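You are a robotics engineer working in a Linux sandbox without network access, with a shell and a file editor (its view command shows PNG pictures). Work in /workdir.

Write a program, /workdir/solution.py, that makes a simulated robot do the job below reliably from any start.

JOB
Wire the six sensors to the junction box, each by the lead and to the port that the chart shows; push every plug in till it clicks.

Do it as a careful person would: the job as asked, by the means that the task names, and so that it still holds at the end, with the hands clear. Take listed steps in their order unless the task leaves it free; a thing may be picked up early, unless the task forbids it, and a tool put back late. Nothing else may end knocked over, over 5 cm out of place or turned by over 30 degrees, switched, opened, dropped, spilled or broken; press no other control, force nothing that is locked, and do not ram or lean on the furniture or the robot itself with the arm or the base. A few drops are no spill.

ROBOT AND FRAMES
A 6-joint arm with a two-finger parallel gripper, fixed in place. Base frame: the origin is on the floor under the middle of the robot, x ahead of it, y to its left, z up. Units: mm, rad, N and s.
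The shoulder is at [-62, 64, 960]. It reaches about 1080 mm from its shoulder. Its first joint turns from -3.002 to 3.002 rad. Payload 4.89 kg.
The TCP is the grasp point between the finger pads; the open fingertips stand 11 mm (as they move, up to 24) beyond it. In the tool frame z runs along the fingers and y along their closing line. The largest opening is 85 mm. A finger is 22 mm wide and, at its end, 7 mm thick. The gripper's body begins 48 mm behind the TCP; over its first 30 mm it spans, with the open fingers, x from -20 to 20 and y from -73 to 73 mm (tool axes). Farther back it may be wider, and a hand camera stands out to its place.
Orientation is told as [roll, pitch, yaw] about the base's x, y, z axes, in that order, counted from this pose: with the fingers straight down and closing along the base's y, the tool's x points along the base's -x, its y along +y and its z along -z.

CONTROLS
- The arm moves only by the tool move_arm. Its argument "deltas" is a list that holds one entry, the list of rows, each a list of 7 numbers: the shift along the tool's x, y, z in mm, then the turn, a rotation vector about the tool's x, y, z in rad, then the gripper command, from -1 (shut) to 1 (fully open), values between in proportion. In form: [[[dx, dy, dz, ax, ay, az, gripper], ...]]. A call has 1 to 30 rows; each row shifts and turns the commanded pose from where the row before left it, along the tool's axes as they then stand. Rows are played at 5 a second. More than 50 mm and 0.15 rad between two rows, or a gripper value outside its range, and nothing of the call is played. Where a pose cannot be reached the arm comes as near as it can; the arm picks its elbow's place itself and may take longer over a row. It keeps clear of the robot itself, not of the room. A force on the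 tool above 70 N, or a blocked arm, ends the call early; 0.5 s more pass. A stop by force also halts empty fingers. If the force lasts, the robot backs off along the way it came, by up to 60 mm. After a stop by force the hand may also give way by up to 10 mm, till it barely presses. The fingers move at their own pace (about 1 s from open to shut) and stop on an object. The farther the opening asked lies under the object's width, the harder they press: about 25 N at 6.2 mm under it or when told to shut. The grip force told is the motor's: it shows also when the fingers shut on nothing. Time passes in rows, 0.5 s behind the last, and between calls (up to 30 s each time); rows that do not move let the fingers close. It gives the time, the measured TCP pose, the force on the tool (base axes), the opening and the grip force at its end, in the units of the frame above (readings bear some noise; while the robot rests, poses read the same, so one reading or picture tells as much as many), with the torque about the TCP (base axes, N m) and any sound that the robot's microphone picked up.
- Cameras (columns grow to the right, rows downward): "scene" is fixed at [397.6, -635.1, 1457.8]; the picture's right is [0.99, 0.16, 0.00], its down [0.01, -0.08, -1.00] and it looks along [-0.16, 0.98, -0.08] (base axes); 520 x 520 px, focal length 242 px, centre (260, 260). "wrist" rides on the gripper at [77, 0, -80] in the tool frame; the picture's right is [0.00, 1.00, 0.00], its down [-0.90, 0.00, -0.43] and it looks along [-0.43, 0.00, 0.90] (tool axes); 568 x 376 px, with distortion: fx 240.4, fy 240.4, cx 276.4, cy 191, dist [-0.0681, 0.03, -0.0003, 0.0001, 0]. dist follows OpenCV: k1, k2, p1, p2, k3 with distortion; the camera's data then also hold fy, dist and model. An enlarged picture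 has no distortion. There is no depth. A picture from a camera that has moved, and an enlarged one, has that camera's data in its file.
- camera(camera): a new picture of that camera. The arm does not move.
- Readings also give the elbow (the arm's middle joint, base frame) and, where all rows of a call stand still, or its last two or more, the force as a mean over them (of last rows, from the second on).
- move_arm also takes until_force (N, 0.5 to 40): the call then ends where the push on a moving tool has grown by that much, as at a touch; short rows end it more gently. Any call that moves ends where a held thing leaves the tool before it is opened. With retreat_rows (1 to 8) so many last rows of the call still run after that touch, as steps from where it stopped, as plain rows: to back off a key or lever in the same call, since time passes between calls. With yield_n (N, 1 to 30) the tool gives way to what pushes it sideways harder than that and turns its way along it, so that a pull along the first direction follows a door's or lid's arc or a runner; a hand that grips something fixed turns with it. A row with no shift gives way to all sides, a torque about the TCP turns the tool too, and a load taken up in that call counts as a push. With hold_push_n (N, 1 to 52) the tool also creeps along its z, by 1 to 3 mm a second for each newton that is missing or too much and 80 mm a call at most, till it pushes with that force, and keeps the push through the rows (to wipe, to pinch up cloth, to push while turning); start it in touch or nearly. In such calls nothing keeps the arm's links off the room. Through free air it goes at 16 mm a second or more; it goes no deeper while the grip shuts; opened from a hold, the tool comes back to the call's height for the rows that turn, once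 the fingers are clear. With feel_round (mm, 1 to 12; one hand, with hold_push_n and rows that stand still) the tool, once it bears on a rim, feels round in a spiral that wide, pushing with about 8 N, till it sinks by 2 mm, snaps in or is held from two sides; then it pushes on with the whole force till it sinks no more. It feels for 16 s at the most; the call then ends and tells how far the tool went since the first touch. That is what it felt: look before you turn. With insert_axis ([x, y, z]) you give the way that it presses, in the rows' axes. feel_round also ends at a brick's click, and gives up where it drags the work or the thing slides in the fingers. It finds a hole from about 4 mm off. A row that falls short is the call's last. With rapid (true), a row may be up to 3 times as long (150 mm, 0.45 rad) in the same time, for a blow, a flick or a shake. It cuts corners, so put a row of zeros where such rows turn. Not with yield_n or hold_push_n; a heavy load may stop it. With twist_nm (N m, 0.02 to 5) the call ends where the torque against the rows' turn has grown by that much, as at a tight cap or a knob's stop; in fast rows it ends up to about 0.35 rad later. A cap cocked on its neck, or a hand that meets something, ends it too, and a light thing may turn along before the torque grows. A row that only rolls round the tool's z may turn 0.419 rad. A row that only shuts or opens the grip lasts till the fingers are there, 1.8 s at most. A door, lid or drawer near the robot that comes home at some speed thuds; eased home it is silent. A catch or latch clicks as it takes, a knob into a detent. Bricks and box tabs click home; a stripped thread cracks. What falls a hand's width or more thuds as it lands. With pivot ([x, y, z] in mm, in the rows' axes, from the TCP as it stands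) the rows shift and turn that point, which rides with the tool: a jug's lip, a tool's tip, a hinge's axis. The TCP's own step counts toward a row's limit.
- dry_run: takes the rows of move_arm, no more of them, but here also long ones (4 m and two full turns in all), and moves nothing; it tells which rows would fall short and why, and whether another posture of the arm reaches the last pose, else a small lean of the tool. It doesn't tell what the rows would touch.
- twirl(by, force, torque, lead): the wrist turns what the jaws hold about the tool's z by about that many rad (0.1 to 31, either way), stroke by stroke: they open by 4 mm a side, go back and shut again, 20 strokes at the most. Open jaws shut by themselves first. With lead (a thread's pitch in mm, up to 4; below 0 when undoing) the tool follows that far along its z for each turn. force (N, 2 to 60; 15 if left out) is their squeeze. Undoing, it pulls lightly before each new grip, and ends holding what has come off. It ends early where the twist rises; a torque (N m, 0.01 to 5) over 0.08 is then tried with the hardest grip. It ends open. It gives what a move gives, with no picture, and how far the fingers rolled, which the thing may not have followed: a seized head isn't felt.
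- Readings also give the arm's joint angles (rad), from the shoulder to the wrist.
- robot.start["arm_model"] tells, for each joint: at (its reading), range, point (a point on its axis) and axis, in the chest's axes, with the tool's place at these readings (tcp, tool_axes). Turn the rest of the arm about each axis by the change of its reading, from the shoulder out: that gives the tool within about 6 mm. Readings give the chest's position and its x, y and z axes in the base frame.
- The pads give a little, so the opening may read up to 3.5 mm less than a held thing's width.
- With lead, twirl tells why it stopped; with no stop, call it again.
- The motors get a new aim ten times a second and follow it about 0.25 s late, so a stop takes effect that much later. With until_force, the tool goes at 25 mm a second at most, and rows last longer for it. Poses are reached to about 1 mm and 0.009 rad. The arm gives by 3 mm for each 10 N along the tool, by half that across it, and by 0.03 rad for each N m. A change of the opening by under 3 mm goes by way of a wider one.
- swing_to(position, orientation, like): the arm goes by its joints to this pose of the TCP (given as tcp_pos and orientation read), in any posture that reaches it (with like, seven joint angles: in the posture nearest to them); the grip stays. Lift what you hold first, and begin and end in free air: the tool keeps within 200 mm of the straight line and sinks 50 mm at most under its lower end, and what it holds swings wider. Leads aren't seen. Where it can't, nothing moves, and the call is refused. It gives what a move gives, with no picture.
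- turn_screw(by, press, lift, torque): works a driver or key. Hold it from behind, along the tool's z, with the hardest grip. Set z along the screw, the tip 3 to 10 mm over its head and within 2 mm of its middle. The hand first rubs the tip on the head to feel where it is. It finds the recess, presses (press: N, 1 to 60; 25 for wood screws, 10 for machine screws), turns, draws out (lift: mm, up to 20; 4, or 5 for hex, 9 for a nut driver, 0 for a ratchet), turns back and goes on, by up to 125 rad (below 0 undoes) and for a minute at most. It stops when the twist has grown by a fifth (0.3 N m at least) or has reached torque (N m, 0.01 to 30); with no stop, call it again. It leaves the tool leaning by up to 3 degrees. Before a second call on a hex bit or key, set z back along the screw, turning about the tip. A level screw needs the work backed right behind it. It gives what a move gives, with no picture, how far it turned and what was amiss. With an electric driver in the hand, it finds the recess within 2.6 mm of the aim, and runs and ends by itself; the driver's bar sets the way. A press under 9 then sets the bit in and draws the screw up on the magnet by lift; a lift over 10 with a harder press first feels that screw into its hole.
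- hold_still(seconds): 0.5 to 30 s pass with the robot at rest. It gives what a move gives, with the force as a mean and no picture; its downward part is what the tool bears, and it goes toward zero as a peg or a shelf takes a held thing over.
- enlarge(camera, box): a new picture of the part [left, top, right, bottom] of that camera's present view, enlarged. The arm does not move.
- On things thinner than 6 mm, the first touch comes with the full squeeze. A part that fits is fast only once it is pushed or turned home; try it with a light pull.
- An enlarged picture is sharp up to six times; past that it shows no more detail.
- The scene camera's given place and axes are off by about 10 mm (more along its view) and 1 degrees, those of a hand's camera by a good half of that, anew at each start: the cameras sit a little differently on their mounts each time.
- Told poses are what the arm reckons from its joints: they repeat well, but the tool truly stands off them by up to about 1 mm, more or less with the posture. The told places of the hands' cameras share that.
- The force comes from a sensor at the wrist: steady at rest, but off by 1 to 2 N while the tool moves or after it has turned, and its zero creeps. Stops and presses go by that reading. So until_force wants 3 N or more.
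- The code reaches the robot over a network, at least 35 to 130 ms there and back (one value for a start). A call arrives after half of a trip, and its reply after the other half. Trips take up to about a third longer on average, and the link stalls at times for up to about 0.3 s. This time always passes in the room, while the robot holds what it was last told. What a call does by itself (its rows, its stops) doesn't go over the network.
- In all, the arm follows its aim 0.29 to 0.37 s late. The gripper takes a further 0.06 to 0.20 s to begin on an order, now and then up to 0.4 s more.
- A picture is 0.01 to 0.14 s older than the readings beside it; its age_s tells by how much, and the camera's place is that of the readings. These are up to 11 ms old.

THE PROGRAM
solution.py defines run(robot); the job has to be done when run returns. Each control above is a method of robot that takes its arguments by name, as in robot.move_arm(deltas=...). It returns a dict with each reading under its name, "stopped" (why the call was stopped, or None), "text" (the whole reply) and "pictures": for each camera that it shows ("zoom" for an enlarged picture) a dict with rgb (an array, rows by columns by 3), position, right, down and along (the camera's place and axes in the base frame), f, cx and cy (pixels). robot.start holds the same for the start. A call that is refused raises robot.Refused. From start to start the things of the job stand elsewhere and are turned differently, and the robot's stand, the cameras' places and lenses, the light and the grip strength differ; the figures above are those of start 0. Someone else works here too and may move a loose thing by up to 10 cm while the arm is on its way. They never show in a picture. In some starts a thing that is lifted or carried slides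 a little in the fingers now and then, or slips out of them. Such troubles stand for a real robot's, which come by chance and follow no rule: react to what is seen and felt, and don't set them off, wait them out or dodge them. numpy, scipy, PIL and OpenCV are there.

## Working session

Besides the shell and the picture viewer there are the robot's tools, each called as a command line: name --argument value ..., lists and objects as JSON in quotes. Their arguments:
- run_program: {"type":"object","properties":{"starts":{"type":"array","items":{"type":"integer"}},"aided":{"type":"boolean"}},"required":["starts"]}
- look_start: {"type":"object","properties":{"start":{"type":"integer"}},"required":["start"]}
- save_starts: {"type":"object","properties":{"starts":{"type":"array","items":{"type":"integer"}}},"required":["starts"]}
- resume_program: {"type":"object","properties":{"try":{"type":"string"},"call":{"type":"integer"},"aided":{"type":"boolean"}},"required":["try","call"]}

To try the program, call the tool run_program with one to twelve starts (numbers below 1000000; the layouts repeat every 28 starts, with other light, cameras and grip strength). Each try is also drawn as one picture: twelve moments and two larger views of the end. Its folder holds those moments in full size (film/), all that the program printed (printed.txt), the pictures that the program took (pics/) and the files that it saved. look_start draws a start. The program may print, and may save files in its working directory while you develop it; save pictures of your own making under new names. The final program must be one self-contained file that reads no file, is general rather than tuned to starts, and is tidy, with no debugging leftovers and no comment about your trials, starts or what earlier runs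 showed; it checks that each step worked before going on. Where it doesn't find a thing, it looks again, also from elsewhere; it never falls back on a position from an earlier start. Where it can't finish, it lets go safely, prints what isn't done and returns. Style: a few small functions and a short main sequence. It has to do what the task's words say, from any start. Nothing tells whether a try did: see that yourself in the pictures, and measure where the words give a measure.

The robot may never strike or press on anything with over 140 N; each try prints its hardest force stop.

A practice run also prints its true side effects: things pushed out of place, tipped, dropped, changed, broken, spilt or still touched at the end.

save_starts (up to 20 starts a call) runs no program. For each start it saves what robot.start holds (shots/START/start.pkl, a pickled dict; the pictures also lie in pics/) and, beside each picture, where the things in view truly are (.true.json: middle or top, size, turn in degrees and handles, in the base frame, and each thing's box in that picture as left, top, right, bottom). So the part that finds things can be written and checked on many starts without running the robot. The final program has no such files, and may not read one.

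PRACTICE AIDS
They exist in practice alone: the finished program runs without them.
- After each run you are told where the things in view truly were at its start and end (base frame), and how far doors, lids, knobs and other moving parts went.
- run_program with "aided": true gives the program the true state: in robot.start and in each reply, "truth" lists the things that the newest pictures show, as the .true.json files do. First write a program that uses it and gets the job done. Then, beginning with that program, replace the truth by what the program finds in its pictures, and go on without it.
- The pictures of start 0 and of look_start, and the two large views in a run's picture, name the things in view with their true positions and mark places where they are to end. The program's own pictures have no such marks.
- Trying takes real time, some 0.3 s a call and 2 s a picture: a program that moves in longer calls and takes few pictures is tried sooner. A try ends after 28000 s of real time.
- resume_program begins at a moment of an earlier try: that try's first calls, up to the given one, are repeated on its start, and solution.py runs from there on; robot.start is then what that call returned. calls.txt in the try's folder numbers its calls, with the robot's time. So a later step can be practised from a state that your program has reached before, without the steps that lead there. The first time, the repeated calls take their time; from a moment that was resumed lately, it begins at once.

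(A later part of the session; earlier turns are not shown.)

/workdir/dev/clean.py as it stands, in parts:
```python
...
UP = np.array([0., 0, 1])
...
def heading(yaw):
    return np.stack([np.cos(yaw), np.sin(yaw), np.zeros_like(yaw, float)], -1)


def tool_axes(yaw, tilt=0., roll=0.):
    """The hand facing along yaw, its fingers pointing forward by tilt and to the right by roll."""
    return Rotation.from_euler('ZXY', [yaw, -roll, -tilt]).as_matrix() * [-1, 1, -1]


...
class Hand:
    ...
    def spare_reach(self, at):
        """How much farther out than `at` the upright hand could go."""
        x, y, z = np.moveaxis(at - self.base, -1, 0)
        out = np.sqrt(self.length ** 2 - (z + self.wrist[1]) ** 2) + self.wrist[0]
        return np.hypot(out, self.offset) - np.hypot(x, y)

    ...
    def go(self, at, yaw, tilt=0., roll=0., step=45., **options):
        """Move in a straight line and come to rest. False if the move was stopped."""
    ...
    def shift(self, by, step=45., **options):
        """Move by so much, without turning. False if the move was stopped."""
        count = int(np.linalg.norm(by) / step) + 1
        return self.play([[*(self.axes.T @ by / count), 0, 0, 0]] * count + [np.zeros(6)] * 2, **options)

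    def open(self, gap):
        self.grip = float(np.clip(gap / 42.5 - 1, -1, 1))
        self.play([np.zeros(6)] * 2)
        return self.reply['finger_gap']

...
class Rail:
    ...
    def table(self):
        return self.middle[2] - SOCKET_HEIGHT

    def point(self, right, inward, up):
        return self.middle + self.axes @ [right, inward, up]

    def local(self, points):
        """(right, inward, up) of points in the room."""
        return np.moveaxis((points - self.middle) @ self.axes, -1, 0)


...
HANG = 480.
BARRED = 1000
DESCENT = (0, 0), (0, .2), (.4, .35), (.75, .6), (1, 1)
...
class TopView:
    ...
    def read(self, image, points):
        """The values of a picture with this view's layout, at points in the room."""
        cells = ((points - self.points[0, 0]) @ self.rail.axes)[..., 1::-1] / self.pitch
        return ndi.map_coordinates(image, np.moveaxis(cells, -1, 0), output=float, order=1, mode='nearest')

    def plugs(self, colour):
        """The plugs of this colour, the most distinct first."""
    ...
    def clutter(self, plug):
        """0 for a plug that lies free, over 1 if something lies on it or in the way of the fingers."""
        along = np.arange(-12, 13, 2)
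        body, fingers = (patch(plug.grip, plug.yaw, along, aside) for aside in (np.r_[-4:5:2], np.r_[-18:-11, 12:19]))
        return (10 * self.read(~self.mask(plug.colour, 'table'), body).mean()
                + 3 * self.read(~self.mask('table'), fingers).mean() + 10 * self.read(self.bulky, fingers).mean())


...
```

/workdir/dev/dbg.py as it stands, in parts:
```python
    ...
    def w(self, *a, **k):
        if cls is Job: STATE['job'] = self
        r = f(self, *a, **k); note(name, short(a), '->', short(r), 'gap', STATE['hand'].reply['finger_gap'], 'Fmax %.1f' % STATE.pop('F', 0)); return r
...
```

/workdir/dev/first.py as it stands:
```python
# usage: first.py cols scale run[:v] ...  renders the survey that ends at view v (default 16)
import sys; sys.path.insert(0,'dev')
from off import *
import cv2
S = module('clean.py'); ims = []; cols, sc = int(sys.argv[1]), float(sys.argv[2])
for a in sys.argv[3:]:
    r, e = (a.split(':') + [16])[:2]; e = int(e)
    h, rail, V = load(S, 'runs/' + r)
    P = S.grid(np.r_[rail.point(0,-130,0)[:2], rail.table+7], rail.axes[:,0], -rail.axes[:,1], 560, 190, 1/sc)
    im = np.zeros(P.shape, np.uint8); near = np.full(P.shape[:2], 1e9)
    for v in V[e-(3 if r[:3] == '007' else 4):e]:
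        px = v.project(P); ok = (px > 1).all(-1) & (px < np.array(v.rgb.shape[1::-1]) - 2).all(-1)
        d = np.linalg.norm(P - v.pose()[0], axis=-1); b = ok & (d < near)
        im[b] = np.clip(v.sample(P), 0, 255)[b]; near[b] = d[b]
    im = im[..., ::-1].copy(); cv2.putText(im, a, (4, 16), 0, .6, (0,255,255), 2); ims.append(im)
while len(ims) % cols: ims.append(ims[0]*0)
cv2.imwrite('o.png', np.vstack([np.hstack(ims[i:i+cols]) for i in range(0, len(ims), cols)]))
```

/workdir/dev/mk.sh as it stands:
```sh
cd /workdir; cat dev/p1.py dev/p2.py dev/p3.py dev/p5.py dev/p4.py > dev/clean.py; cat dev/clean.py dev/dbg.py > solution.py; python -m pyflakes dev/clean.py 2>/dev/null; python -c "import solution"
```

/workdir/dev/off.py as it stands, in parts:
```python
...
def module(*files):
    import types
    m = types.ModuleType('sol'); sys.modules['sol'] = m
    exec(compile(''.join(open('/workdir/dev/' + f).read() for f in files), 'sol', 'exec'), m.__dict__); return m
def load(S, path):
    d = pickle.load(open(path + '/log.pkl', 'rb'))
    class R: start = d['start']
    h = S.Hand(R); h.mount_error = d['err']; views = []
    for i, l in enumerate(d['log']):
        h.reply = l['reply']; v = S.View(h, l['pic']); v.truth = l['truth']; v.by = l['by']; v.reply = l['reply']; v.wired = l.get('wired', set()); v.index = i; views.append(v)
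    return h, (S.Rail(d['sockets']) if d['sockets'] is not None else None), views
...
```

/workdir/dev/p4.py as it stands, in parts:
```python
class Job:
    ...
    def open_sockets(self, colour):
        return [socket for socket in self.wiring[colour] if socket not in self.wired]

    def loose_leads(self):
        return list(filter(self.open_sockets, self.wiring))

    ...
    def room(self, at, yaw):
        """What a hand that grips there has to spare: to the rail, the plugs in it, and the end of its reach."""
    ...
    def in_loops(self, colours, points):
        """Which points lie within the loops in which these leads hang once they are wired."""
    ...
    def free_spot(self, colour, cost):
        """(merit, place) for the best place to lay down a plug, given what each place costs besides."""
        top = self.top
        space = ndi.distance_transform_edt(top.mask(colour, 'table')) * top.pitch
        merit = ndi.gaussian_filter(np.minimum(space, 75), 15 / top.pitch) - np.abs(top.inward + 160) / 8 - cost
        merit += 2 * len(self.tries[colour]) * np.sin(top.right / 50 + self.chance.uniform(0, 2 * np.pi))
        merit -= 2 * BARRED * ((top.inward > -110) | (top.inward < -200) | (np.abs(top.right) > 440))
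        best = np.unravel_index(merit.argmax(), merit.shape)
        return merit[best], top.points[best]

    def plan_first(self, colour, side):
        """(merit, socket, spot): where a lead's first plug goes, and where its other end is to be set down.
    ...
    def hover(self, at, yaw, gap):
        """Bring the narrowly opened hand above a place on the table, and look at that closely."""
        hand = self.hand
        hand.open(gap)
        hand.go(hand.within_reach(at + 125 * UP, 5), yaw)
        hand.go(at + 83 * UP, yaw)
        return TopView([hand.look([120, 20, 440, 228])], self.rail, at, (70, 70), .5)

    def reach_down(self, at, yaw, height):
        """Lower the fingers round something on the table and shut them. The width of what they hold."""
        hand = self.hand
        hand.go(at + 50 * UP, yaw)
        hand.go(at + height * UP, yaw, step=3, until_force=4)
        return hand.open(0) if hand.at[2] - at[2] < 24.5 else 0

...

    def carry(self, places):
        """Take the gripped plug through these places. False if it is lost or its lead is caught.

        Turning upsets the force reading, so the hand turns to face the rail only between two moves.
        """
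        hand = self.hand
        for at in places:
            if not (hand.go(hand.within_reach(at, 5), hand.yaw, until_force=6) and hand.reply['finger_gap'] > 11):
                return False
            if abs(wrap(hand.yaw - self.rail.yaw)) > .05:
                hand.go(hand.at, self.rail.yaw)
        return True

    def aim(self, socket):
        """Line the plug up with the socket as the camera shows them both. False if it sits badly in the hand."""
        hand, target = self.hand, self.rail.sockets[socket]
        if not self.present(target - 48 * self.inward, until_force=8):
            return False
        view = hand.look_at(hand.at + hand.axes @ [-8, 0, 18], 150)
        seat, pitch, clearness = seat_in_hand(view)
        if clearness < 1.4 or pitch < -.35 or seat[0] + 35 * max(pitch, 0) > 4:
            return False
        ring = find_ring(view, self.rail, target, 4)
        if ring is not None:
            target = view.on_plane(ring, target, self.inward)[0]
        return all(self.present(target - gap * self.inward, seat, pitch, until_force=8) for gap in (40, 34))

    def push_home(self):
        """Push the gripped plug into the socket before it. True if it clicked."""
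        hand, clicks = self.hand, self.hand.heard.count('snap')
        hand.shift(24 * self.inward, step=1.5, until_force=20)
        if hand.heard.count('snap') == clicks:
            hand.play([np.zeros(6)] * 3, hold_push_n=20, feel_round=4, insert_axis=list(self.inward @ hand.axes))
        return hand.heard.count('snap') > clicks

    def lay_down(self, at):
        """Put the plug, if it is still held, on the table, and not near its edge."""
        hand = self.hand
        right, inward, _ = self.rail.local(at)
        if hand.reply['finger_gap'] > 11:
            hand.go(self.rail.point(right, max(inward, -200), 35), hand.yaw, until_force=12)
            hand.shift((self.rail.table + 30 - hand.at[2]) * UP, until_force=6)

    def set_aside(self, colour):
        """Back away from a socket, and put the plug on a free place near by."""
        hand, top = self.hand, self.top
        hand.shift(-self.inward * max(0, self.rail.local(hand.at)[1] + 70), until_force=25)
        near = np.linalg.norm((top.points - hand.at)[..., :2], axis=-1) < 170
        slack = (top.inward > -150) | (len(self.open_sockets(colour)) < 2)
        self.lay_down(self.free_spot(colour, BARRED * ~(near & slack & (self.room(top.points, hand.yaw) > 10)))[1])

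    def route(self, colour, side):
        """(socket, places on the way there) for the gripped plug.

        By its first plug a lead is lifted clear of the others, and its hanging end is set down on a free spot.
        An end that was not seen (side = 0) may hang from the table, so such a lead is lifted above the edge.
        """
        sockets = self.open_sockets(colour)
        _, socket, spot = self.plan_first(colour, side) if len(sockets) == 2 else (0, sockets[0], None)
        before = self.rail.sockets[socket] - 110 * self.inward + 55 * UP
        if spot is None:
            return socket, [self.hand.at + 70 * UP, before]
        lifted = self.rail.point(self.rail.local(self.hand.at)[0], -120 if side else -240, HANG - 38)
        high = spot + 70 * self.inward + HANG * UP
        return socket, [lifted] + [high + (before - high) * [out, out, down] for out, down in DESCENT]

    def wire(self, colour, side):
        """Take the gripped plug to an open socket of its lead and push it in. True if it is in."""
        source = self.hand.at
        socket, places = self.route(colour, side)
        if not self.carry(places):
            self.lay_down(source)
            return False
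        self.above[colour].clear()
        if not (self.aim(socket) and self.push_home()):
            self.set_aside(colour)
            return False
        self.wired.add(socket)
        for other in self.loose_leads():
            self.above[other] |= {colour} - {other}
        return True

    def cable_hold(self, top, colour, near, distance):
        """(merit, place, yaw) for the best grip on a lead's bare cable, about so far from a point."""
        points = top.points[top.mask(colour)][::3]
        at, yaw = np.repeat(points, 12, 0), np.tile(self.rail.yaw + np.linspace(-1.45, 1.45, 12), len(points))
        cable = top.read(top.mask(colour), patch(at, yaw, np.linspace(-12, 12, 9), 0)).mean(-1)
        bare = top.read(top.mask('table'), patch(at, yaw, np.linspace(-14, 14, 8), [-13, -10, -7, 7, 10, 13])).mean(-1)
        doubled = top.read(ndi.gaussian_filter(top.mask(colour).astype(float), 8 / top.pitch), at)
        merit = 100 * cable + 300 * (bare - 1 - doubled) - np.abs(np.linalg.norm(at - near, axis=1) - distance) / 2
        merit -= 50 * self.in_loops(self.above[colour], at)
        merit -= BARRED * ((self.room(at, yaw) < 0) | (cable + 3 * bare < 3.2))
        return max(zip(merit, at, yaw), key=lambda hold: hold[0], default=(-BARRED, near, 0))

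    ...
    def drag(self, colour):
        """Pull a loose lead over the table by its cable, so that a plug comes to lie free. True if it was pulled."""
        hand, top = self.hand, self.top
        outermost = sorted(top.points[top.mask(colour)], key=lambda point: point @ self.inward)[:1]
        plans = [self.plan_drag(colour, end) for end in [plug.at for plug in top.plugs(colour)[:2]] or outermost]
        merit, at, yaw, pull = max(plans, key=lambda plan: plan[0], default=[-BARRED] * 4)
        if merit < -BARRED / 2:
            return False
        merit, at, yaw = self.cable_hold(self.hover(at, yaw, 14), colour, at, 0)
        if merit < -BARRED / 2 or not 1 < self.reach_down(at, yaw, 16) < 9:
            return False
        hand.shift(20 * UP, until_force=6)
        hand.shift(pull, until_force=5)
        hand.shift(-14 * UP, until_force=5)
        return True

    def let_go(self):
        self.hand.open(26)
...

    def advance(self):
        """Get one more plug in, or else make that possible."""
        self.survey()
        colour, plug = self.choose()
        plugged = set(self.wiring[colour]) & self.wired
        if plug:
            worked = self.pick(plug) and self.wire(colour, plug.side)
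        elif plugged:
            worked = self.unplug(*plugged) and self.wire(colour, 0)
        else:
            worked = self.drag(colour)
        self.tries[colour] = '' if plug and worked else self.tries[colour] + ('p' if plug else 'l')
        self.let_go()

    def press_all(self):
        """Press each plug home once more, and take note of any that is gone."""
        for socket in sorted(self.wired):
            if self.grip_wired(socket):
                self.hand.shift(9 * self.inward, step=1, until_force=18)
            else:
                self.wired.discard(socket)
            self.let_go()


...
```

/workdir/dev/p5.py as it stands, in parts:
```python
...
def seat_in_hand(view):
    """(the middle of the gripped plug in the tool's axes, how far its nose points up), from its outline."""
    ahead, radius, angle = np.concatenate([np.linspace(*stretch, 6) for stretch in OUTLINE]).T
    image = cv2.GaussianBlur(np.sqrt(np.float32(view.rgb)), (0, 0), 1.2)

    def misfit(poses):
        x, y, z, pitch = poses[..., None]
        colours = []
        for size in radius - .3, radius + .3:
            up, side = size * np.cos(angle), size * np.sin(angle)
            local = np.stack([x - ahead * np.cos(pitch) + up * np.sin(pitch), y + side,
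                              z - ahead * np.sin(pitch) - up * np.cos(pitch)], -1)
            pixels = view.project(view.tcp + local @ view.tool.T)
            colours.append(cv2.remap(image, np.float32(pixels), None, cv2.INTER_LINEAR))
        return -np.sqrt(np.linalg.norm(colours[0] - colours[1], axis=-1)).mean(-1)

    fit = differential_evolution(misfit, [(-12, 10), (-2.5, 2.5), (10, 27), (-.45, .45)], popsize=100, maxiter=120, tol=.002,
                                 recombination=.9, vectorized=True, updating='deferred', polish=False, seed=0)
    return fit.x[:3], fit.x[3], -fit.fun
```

```bash
cd /workdir && python dev/first.py 2 0.55 015_start8:16 015_start8:22 015_start2:76 015_start2:81 015_start8:91 015_start8:172; cat > dev/k1.py <<'E'
import sys; sys.path.insert(0,'dev')
from off import *
S = module('clean.py'); h, rail, V = load(S,'runs/015_start8')
print(h.base, h.offset, h.length, h.wrist, rail.sockets[11])
def exact(at, tool):
    z = tool[:,2]; w = at - z*h.wrist[1] - h.base
    r = np.hypot(*w[:2]); a = np.arctan2(w[1], w[0]) - np.arcsin(h.offset/r)
    out, n = S.heading(a), S.heading(a+np.pi/2)
    d = np.cross(z, n); d /= np.linalg.norm(d); d *= np.sign(d@out)
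    p = w - d*h.wrist[0] - n*h.offset
    return h.length - np.linalg.norm(p)
for k in (11,10,9):
  for tilt in (0,.15,.3):
    row=[]
    for roll in (0,.15,.3,.45,.55,.65):
        T = S.tool_axes(rail.yaw, tilt, roll); at = rail.sockets[k] - 16*S.heading(rail.yaw) - T@[-2,0,18]
        row.append('%4.0f/%4.0f' % (exact(at,T), h.spare_reach(at - h.wrist[1]*(T[:,2]+S.UP))))
    print(k, tilt, row)
for i in (17,71,86): print(V[i].reply['joint angles'], V[i].reply['tcp_pos'], V[i].reply['orientation'], exact(V[i].tcp, V[i].tool))
E
python dev/k1.py
```

```text
[ 60.1  -0.2 960. ] 134.02413999999996 817.0011693974457 (np.float64(99.96967999999997), np.float64(242.00027224984686)) [765.11 732.51 784.38]
11 0 [' -82/ -82', ' -54/ -54', ' -29/ -28', '  -8/  -3', '   5/  12', '  14/  26']
11 0.15 [' -54/ -54', ' -27/ -26', '  -3/   0', '  18/  26', '  29/  41', '  38/  55']
11 0.3 [' -28/ -27', '  -2/   0', '  20/  27', '  39/  51', '  50/  67', '  58/  81']
10 0 [' -41/ -40', ' -14/ -15', '  10/  10', '  30/  34', '  42/  48', '  51/  61']
10 0.15 [' -11/ -12', '  14/  15', '  37/  40', '  57/  64', '  67/  78', '  76/  92']
10 0.3 ['  16/  16', '  40/  42', '  62/  68', '  80/  91', '  89/ 106', '  97/ 119']
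9 0 ['  -1/  -1', '  24/  23', '  46/  46', '  66/  68', '  76/  81', '  85/  93']
9 0.15 ['  29/  29', '  54/  54', '  75/  77', '  93/ 100', ' 103/ 113', ' 111/ 125']
9 0.3 ['  58/  58', '  81/  83', ' 101/ 106', ' 118/ 128', ' 126/ 142', ' 133/ 154']
[0.707, 1.346, 0.0, 0.408, 2.107, 1.861, -0.918] [757.6, 682.5, 800.4] [-0.452, 0.002, 1.573] 16.728800031895503
[0.707, 1.349, 0.0, 0.4, 2.1, 1.852, -0.916] [757.6, 683.3, 800.0] [-0.446, -0.002, 1.573] 16.067358628875468
[0.705, 1.34, 0.0, 0.419, 2.114, 1.85, -0.916] [757.3, 682.7, 800.9] [-0.449, -0.007, 1.572] 17.436604208413428
```

View /workdir/o.png

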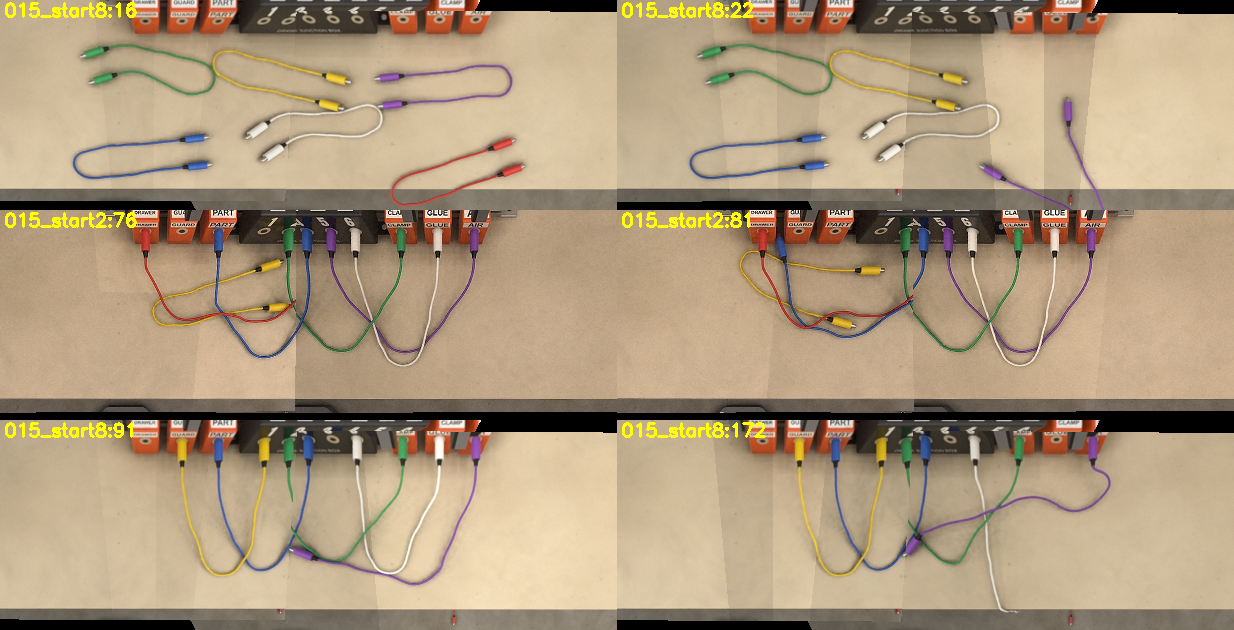

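```bash
cd /workdir
python - <<'E'
p=open('dev/p4.py').read()
def rep(a,b,new):
    global p
    i=p.index(a); j=p.index(b,i); p=p[:i]+new+p[j:]
def sub(a,b):
    global p
    assert a in p, a
    p=p.replace(a,b)
rep('    def reach_down(','    def carry(','''    def reach_down(self, at, yaw, depth, tilt=0.):
        """Lower the fingers round something on the table and shut them. The width of what they hold."""
        hand, along = self.hand, tool_axes(yaw, tilt)[:, 2]
        hand.go(at - 50 * along, yaw, tilt)
        hand.go(at - depth * along, yaw, tilt, step=3, until_force=4)
        return hand.open(0) if (at - hand.at) @ along < 24.5 else 0

    def slant(self, socket):
        """How far the hand leans back over a plug for this socket: a far one is out of its upright reach."""
        return .3 if self.hand.spare_reach(self.rail.sockets[socket]) < -35 else 0.

    def pick(self, plug, socket):
        """Grip a plug that lies on the table and is meant for this socket. True if it is held."""
        near = self.hover(plug.grip, plug.yaw, 20)
        plug = next((seen for seen in near.plugs(plug.colour) if np.linalg.norm(seen.at - plug.at) < 15), None)
        if plug is None or near.clutter(plug) > 1.2 or self.room(plug.grip, plug.yaw) < -3:
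            return False
        tilt = self.slant(socket) if self.hand.spare_reach(plug.at - 75 * heading(plug.yaw)) > 15 else 0.
        return 12 < self.reach_down(plug.grip, plug.yaw, 22 if tilt or near.clutter(plug) > .1 else 18, tilt) < 15

    def present(self, place, seat, pitch, **options):
        """Bring a plug that sits so in the hand to a place, pointing inward. The hand rolls to gain reach."""
        roll = np.clip((25 + 180 * pitch - self.hand.spare_reach(place + 30 * self.inward)) / 170, 0, .45)
        at = place - tool_axes(self.rail.yaw, -pitch, roll) @ seat
        return self.hand.go(at, self.rail.yaw, -pitch, roll, **options)

    def grip_wired(self, socket, tilt):
        """Grip the plug that is in a socket. True if the fingers found it."""
        place = self.rail.sockets[socket] - 20 * self.inward
        self.hand.open(26)
        self.present(place, (-2, 0, 95), -tilt)
        self.present(place, (-2, 0, 18), -tilt, step=5, until_force=6)
        return self.hand.open(0) > 12

    def unplug(self, socket, tilt):
        """Draw a plug out again, to lay its lead anew. True if it is held."""
        return self.grip_wired(socket, tilt) and self.hand.shift(-50 * self.inward, step=3, until_force=25)

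''')
sub("if not self.present(target - 48 * self.inward, until_force=8):","if not self.present(target - 48 * self.inward, (-2, 0, 19), -self.slant(socket), until_force=10):")
sub("pitch < -.35","pitch < -.55")
rep('    def set_aside(','    def cable_hold(','''    def set_aside(self, colour):
        """Back away from a socket and put the plug down near by, without pushing its cable off the table."""
        hand, top = self.hand, self.top
        hand.shift(-self.inward * max(0, self.rail.local(hand.at)[1] + 70), until_force=25)
        distance = np.linalg.norm((top.points - hand.at)[..., :2], axis=-1)
        barred = (distance > 120) | (top.inward < -125) | (self.room(top.points, hand.yaw) < 10)
        self.lay_down(self.free_spot(colour, BARRED * barred + distance / 4)[1])

    def route(self, socket, spot, side):
        """The places through which the gripped plug goes to its socket.

        By its first plug a lead is lifted clear of the others, and its hanging end is set down on the spot.
        An end that was not seen (side = 0) may hang from the table, so such a lead is lifted above the edge.
        """
        before = self.rail.sockets[socket] - 90 * self.inward + 55 * UP
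        if spot is None:
            return [self.hand.at + 70 * UP, before]
        lifted = self.rail.point(self.rail.local(self.hand.at)[0], -120 if side else -240, HANG - 38)
        high = spot + 70 * self.inward + HANG * UP
        return [lifted] + [high + (before - high) * [out, out, down] for out, down in DESCENT]

    def wire(self, colour, socket, spot, side):
        """Take the gripped plug to its socket and push it in. True if it is in."""
        source = self.hand.at
        if not self.carry(self.route(socket, spot, side)):
            self.lay_down(source)
            return False
        self.above[colour].clear()
        if not (self.aim(socket) and self.push_home()):
            self.set_aside(colour)
            return False
        self.wired.add(socket)
        for other in self.loose_leads():
            self.above[other] |= {colour} - {other}
        return True

    def plug_in(self, plug):
        """Pick up a plug and wire it. True if it is in."""
        sockets = self.open_sockets(plug.colour)
        _, socket, spot = self.plan_first(plug.colour, plug.side) if len(sockets) == 2 else (0, sockets[0], None)
        return self.pick(plug, socket) and self.wire(plug.colour, socket, spot, plug.side)

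    def lay_anew(self, colour, plugged):
        """Unplug a half-wired lead and wire that end again, so that the other comes to lie elsewhere."""
        self.wired.discard(plugged)
        _, socket, spot = self.plan_first(colour, 0)
        if self.unplug(plugged, max(self.slant(plugged), self.slant(socket))):
            self.wire(colour, socket, spot, 0)

''')
sub("""        merit -= 50 * self.in_loops(self.above[colour], at)
        merit -= BARRED * ((self.room(at, yaw) < 0) | (cable + 3 * bare < 3.2))
""","""        merit -= BARRED * ((self.room(at, yaw) < 0) | (cable + 3 * bare < 3.2) | self.in_loops(self.above[colour], at))
""")
sub("hand.shift(20 * UP, until_force=6)","hand.shift(50 * UP, until_force=5)")
sub("hand.shift(-14 * UP, until_force=5)","hand.shift(-42 * UP, until_force=5)")
rep("        if plug:\n            worked","        self.let_go()\n\n    def press_all",'''        self.tries[colour] += 'p' if plug else 'l'
        if plug and self.plug_in(plug):
            self.tries[colour] = ''
        elif not plug and plugged:
            self.lay_anew(colour, *plugged)
        elif not plug:
            self.drag(colour)
''')
sub("if self.grip_wired(socket):","if self.grip_wired(socket, self.slant(socket)):")
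sub("2 * len(self.tries[colour]) * np.sin","2 * max(len(self.tries[colour]) - 1, 0) * np.sin")
open('dev/p4.py','w').write(p)
p=open('dev/p5.py').read()
sub("(10, 27), (-.45, .45)]","(10, 28), (-.62, .4)]")
open('dev/p5.py','w').write(p)
E
sh dev/mk.sh; python dev/c6.py 015_start2:76:yellow 015_start8:16:red; grep -n "tries" dev/p4.py
```

```text
015_start2:76:yellow clutter [0.49, 0.0] merits [-6, -34] 0.5s
015_start8:16:red clutter [0.0, 0.0] merits [88, 85] 0.3s
10:        self.tries = {colour: '' for colour in wiring}  # since its last plug went in: p for picked, l for loosened
49:        merit += 2 * max(len(self.tries[colour]) - 1, 0) * np.sin(top.right / 50 + self.chance.uniform(0, 2 * np.pi))
88:        for colour, tries in ((colour, self.tries[colour]) for colour in plugs):
89:            cost = 20 * len(self.open_sockets(colour)) + len(tries) + min(
92:            repeats = {kind: 1.6 * (len(tries) - len(tries.rstrip(kind))) for kind in 'pl'}
287:        self.tries[colour] += 'p' if plug else 'l'
289:            self.tries[colour] = ''
```

View /workdir/o.png

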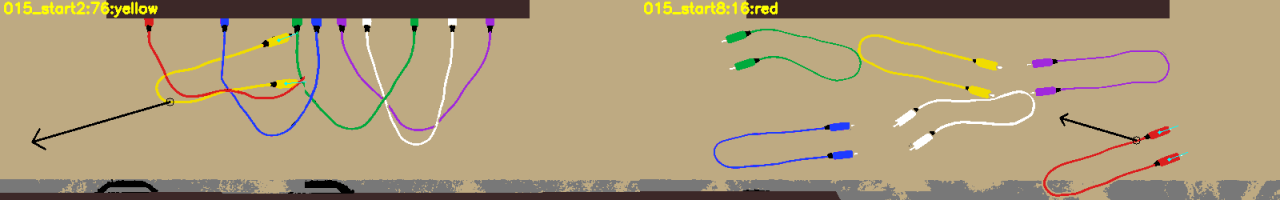

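```bash
cd /workdir && cat dev/mk.sh && wc -l dev/p*.py && cat dev/p1.py
```

```text
cd /workdir; cat dev/p1.py dev/p2.py dev/p3.py dev/p5.py dev/p4.py > dev/clean.py; cat dev/clean.py dev/dbg.py > solution.py; python -m pyflakes dev/clean.py 2>/dev/null; python -c "import solution"
  297 dev/p1.py
  291 dev/p1_v3.py
  117 dev/p2.py
  120 dev/p2_tug.py
  112 dev/p2_v3.py
   83 dev/p3.py
  319 dev/p4.py
  174 dev/p4_tug.py
  258 dev/p4_v3.py
   28 dev/p5.py
 1799 total
"""Wire six sensors to a junction box as the chart behind it shows."""
from dataclasses import dataclass
from functools import cache
from itertools import permutations

import cv2
import numpy as np
from scipy import ndimage as ndi
from scipy.optimize import differential_evolution, least_squares, linear_sum_assignment, minimize
from scipy.spatial.transform import Rotation

# Sizes of the parts, in mm.
SOCKET_X = np.array([-295., -235, -175, -100, -60, -20, 20, 60, 100, 175, 235, 295])
SENSORS, PORTS = [0, 1, 2, 9, 10, 11], [3, 4, 5, 6, 7, 8]
SOCKET_HEIGHT = 45.
UP = np.array([0., 0, 1])


class GiveUp(Exception):
    """The job cannot be carried on."""


def heading(yaw):
    return np.stack([np.cos(yaw), np.sin(yaw), np.zeros_like(yaw, float)], -1)


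def tool_axes(yaw, tilt=0., roll=0.):
    """The hand facing along yaw, its fingers pointing forward by tilt and to the right by roll."""
    return Rotation.from_euler('ZXY', [yaw, -roll, -tilt]).as_matrix() * [-1, 1, -1]


def camera_axes(picture):
    return np.array([picture['right'], picture['down'], picture['along']]).T


class Hand:
    """The arm, its gripper and its camera."""

    def __init__(self, robot):
        self.robot, self.reply, self.grip, self.heard = robot, robot.start, 1., ''
        self.lens = robot.start['pictures']['wrist']
        self.mount_axes = self.axes.T @ camera_axes(self.lens)
        self.mount_at = self.axes.T @ (self.lens['position'] - self.at)
        self.mount_error = np.zeros(6)
        model = robot.start['arm_model']
        joints, tcp, across = np.array(model['point']), np.array(model['tcp']), np.array(model['axis'][1])
        upper, fore = np.linalg.norm(np.cross(np.diff(joints[2:5], axis=0), across), axis=1)
        wrist = np.cross(tcp - joints[4], across)
        self.base = joints[0] + robot.start['chest position']
        self.offset = (tcp - joints[0]) @ across
        self.length, self.wrist = upper + fore, (abs(wrist[2]), np.hypot(*wrist[:2]))

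    @property
    def at(self):
        return np.array(self.reply['tcp_pos'], float)

    @property
    def axes(self):
        return Rotation.from_euler('xyz', self.reply['orientation']).as_matrix() * [-1, 1, -1]

    @property
    def yaw(self):
        """The way the hand faces, counted on through the wrist's whole travel."""
        joints, side = self.reply['joint angles'], self.axes[:, 1]
        wound = joints[0] - joints[-1]
        return wound + wrap(np.arctan2(-side[0], side[1]) - wound)

    def spare_reach(self, at):
        """How much farther out than `at` the upright hand could go."""
        x, y, z = np.moveaxis(at - self.base, -1, 0)
        out = np.sqrt(self.length ** 2 - (z + self.wrist[1]) ** 2) + self.wrist[0]
        return np.hypot(out, self.offset) - np.hypot(x, y)

    def within_reach(self, at, margin):
        outward = (at - self.base) * [1, 1, 0]
        return at + outward / np.linalg.norm(outward) * min(0, self.spare_reach(at) - margin)

    def possible_yaw(self, at, yaw):
        """The yaw nearest to the wanted one that the wrist can turn to there."""
        x, y, _ = at - self.base
        arm = np.arctan2(y, x) - np.arcsin(self.offset / np.hypot(x, y))
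        return arm + np.clip(wrap(yaw - arm), -2.92, 2.92)

    def play(self, rows, **options):
        rows = [[*map(float, row), self.grip] for row in rows]
        for first in range(0, len(rows), 30):
            self.reply = self.robot.move_arm(deltas=[rows[first:first + 30]], **options)
            self.heard += str(self.reply.get('heard') or '')
            if self.reply['stopped']:
                return False
        return True

    def go(self, at, yaw, tilt=0., roll=0., step=45., **options):
        """Move in a straight line and come to rest. False if the move was stopped."""
        spin = self.possible_yaw(at, yaw) - self.yaw
        axes, shift = self.axes, at - self.at
        lean = Rotation.from_matrix(axes.T @ tool_axes(self.yaw, tilt, roll)).as_rotvec()
        count = int(max(np.linalg.norm(shift) / step, (abs(spin) + np.linalg.norm(lean)) / .14)) + 1
        rows, before = [], axes
        for share in np.arange(1, count + 1) / count:
            after = turn(UP * spin * share) @ axes @ turn(lean * share)
            rows.append([*(before.T @ shift / count), *Rotation.from_matrix(before.T @ after).as_rotvec()])
            before = after
        return self.play(rows + [np.zeros(6)] * 2, **options)

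    def shift(self, by, step=45., **options):
        """Move by so much, without turning. False if the move was stopped."""
        count = int(np.linalg.norm(by) / step) + 1
        return self.play([[*(self.axes.T @ by / count), 0, 0, 0]] * count + [np.zeros(6)] * 2, **options)

    def open(self, gap):
        self.grip = float(np.clip(gap / 42.5 - 1, -1, 1))
        self.play([np.zeros(6)] * 2)
        return self.reply['finger_gap']

    def look(self, box=None):
        if box is None:
            picture = self.robot.camera(camera='wrist')['pictures']['wrist']
        else:
            picture = self.robot.enlarge(camera='wrist', box=[int(edge) for edge in box])['pictures']['zoom']
        return View(self, picture)

    def look_at(self, point, size):
        """An enlarged picture, so many of the camera's pixels high, round a point."""
        full = np.array(self.lens['rgb'].shape[1::-1])
        half = full / full[1] * size / 2
        middle = np.clip(View(self, self.lens, self.axes).project(point), half, full - half)
        return self.look([*(middle - half), *(middle + half)])


def turn(vector):
    return Rotation.from_rotvec(vector).as_matrix()


def wrap(angle):
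    return (angle + np.pi) % (2 * np.pi) - np.pi


class View:
    """A picture of the hand camera, with the geometry that maps it to the room."""

    def __init__(self, hand, picture, tool=None):
        self.hand, self.rgb, self.tcp = hand, picture['rgb'], hand.at
        self.tool = camera_axes(picture) @ hand.mount_axes.T if tool is None else tool
        self.f, self.centre = picture['f'], np.array([picture['cx'], picture['cy']])
        self.dist = np.array(picture.get('dist', np.zeros(5)), float)

    def pose(self):
        error = self.hand.mount_error
        return (self.tcp + self.tool @ (self.hand.mount_at + error[:3]),
                self.tool @ self.hand.mount_axes @ turn(error[3:]))

    def project(self, points):
        eye, axes = self.pose()
        local = (points - eye) @ axes
        flat = local[..., :2] / np.maximum(local[..., 2:], 1)
        r2 = np.minimum((flat ** 2).sum(-1, keepdims=True), 4)
        return self.centre + self.f * flat * (1 + self.dist[0] * r2 + self.dist[1] * r2 ** 2)

    def rays(self, pixels):
        flat = (np.reshape(pixels, (-1, 1, 2)) - self.centre) / self.f
        flat = cv2.undistortPoints(flat, np.eye(3), self.dist)[:, 0]
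        return np.c_[flat, np.ones(len(flat))] @ self.pose()[1].T

    def on_plane(self, pixels, point, normal=UP):
        eye, rays = self.pose()[0], self.rays(pixels)
        return eye + rays * ((point - eye) @ normal / (rays @ normal))[:, None]

    def sample(self, points):
        pixels = self.project(points).astype(np.float32)
        return cv2.remap(self.rgb, pixels, None, cv2.INTER_CUBIC).astype(np.float32)


def grid(origin, right, down, half_width, half_height, pitch):
    """Points that cover a rectangle round origin, as rows by columns by 3."""
    across = np.arange(-half_width, half_width + pitch / 2, pitch)
    along = np.arange(-half_height, half_height + pitch / 2, pitch)
    return origin + across[None, :, None] * right + along[:, None, None] * down


def blobs(mask, least):
    """The pixels (column, row) of each connected patch, largest first."""
    labels, count = ndi.label(mask, np.ones((3, 3)))
    sizes = np.bincount(labels.ravel())
    return [np.argwhere(labels == k)[:, ::-1] for k in np.argsort(-sizes) if k and sizes[k] >= least]


@dataclass
class Rail:
    """The row of sensors and ports. yaw is the way in which a plug goes in."""
    sockets: np.ndarray

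    @property
    def middle(self):
        return self.sockets.mean(0)

    @property
    def yaw(self):
        along = SOCKET_X @ self.sockets
        return np.arctan2(along[0], -along[1])

    @property
    def axes(self):
        return np.array([heading(self.yaw - np.pi / 2), heading(self.yaw), UP]).T

    @property
    def table(self):
        return self.middle[2] - SOCKET_HEIGHT

    def point(self, right, inward, up):
        return self.middle + self.axes @ [right, inward, up]

    def local(self, points):
        """(right, inward, up) of points in the room."""
        return np.moveaxis((points - self.middle) @ self.axes, -1, 0)


def spot_rail(view):
    """The rail's rough place, from the two groups of orange sensors; None unless both show."""
    hue, saturation, value = cv2.split(cv2.cvtColor(view.rgb, cv2.COLOR_RGB2HSV))
    orange = (hue >= 5) & (hue <= 14) & (saturation > 165) & (value > 60)
    solid = ndi.binary_closing(ndi.binary_opening(orange, np.ones((3, 3))), np.ones((17, 17)))
    groups = blobs(solid, 600)[:2]
    if len(groups) < 2 or len(groups[1]) < .5 * len(groups[0]):
        return None
    eye = view.pose()[0]
    ends = view.on_plane([group.mean(0) for group in groups], eye - UP) - eye
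    if np.cross(*ends)[2] > 0:
        ends = ends[::-1]
    span = SOCKET_X[SENSORS[4]] - SOCKET_X[SENSORS[1]]
    left, right = eye + ends * span / np.linalg.norm(ends[1] - ends[0])
    middle, along = (left + right) / 2, (right - left) / span
    if not 200 < np.linalg.norm(middle - eye) < 800:
        return None
    return Rail(middle - 12 * np.cross(UP, along) + np.outer(SOCKET_X, along))


def find_ring(view, rail, socket, reach):
    """The pixel at the middle of the pale ring round a socket; None if it is not clearly seen."""
    pitch = .4
    points = grid(socket, rail.axes[:, 0], -UP, 13 + min(reach, 18), 13 + reach, pitch)
    radius = np.linalg.norm(grid(0, rail.axes[:, 0], -UP, 10.8, 10.8, pitch), axis=2)
    blur = np.linalg.norm(socket - view.pose()[0]) / view.f / pitch
    ring = ndi.gaussian_filter(((radius > 5.2) & (radius < 9.8)).astype(np.float32), (1.2 * blur, .8 * blur))
    score = cv2.matchTemplate(view.sample(points)[..., 2], ring, cv2.TM_CCOEFF_NORMED)
    peak = np.maximum(score - score.max() + .03, 0)
    if score.max() < .8 or peak.sum() > peak[1:-1, 1:-1].sum() + 1e-4:
        return None
    row, column = np.array(ndi.center_of_mass(peak)) + len(ring) // 2
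    return view.project(points[0, 0] + pitch * (column * rail.axes[:, 0] - row * UP))


def adjust(hand, rail, sightings):
    """Fit the sockets' places and the camera's seat on the hand to all rings seen."""
    def model(x):
        hand.mount_error = x[:6] * [1, 1, 1, .002, .002, .002]
        along = heading(rail.yaw - np.pi / 2 + x[9] / 300) + UP * x[10] / 300
        return rail.middle + x[6:9] + np.outer(SOCKET_X, along) + x[11:].reshape(-1, 3)

    def misfit(x):
        sockets = model(x)
        errors = [(view.project(sockets[found]) - pixels).ravel() / .4 for view, found, pixels in sightings]
        return np.concatenate(errors + [x[:6] / 6, x[6:10] / 50, x[10:11], x[11:] / .4])

    fit = least_squares(misfit, np.zeros(11 + rail.sockets.size), loss='soft_l1')
    return Rail(model(fit.x))


def measure_rail(hand, rail):
    """Look at the sockets from several sides; None if they are not where the rail was thought to be."""
    sightings = []
    for right, back, up, turn, tilt in [(0, 200, 150, 0, .8), (-200, 70, 80, 0, .1), (-190, 110, 80, -.7, .5),
                                        (0, 70, 80, 0, .1), (0, 90, 80, 0, .9), (190, 110, 80, .7, .5),
                                        (200, 70, 80, 0, .1)]:
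        hand.go(rail.point(right, -back, up), rail.yaw + turn, tilt)
        view = hand.look()
        rings = [find_ring(view, rail, socket, 12 if sightings else 35) for socket in rail.sockets]
        found = [k for k, ring in enumerate(rings) if ring is not None]
        if len(found) >= (2 if sightings else 8):
            sightings.append((view, found, np.array([rings[k] for k in found])))
            rail = adjust(hand, rail, sightings)
        elif not sightings:
            return None
    return rail if len(sightings) >= 5 else None


def find_rail(hand):
    """Search the space within reach, from above, for the rail, and measure it."""
    height = hand.at[2] + 30
    for bearing in (.9, 1.2, .6, 1.6, .2, 2.1, -.3, -.8):
        for turn in (.6, 0):
            hand.go(heading(bearing) * 590 + UP * height, bearing + turn, .35)
            rail = spot_rail(hand.look())
            rail = rail and measure_rail(hand, rail)
            if rail:
                return rail
    raise GiveUp('the junction box was not found')
```

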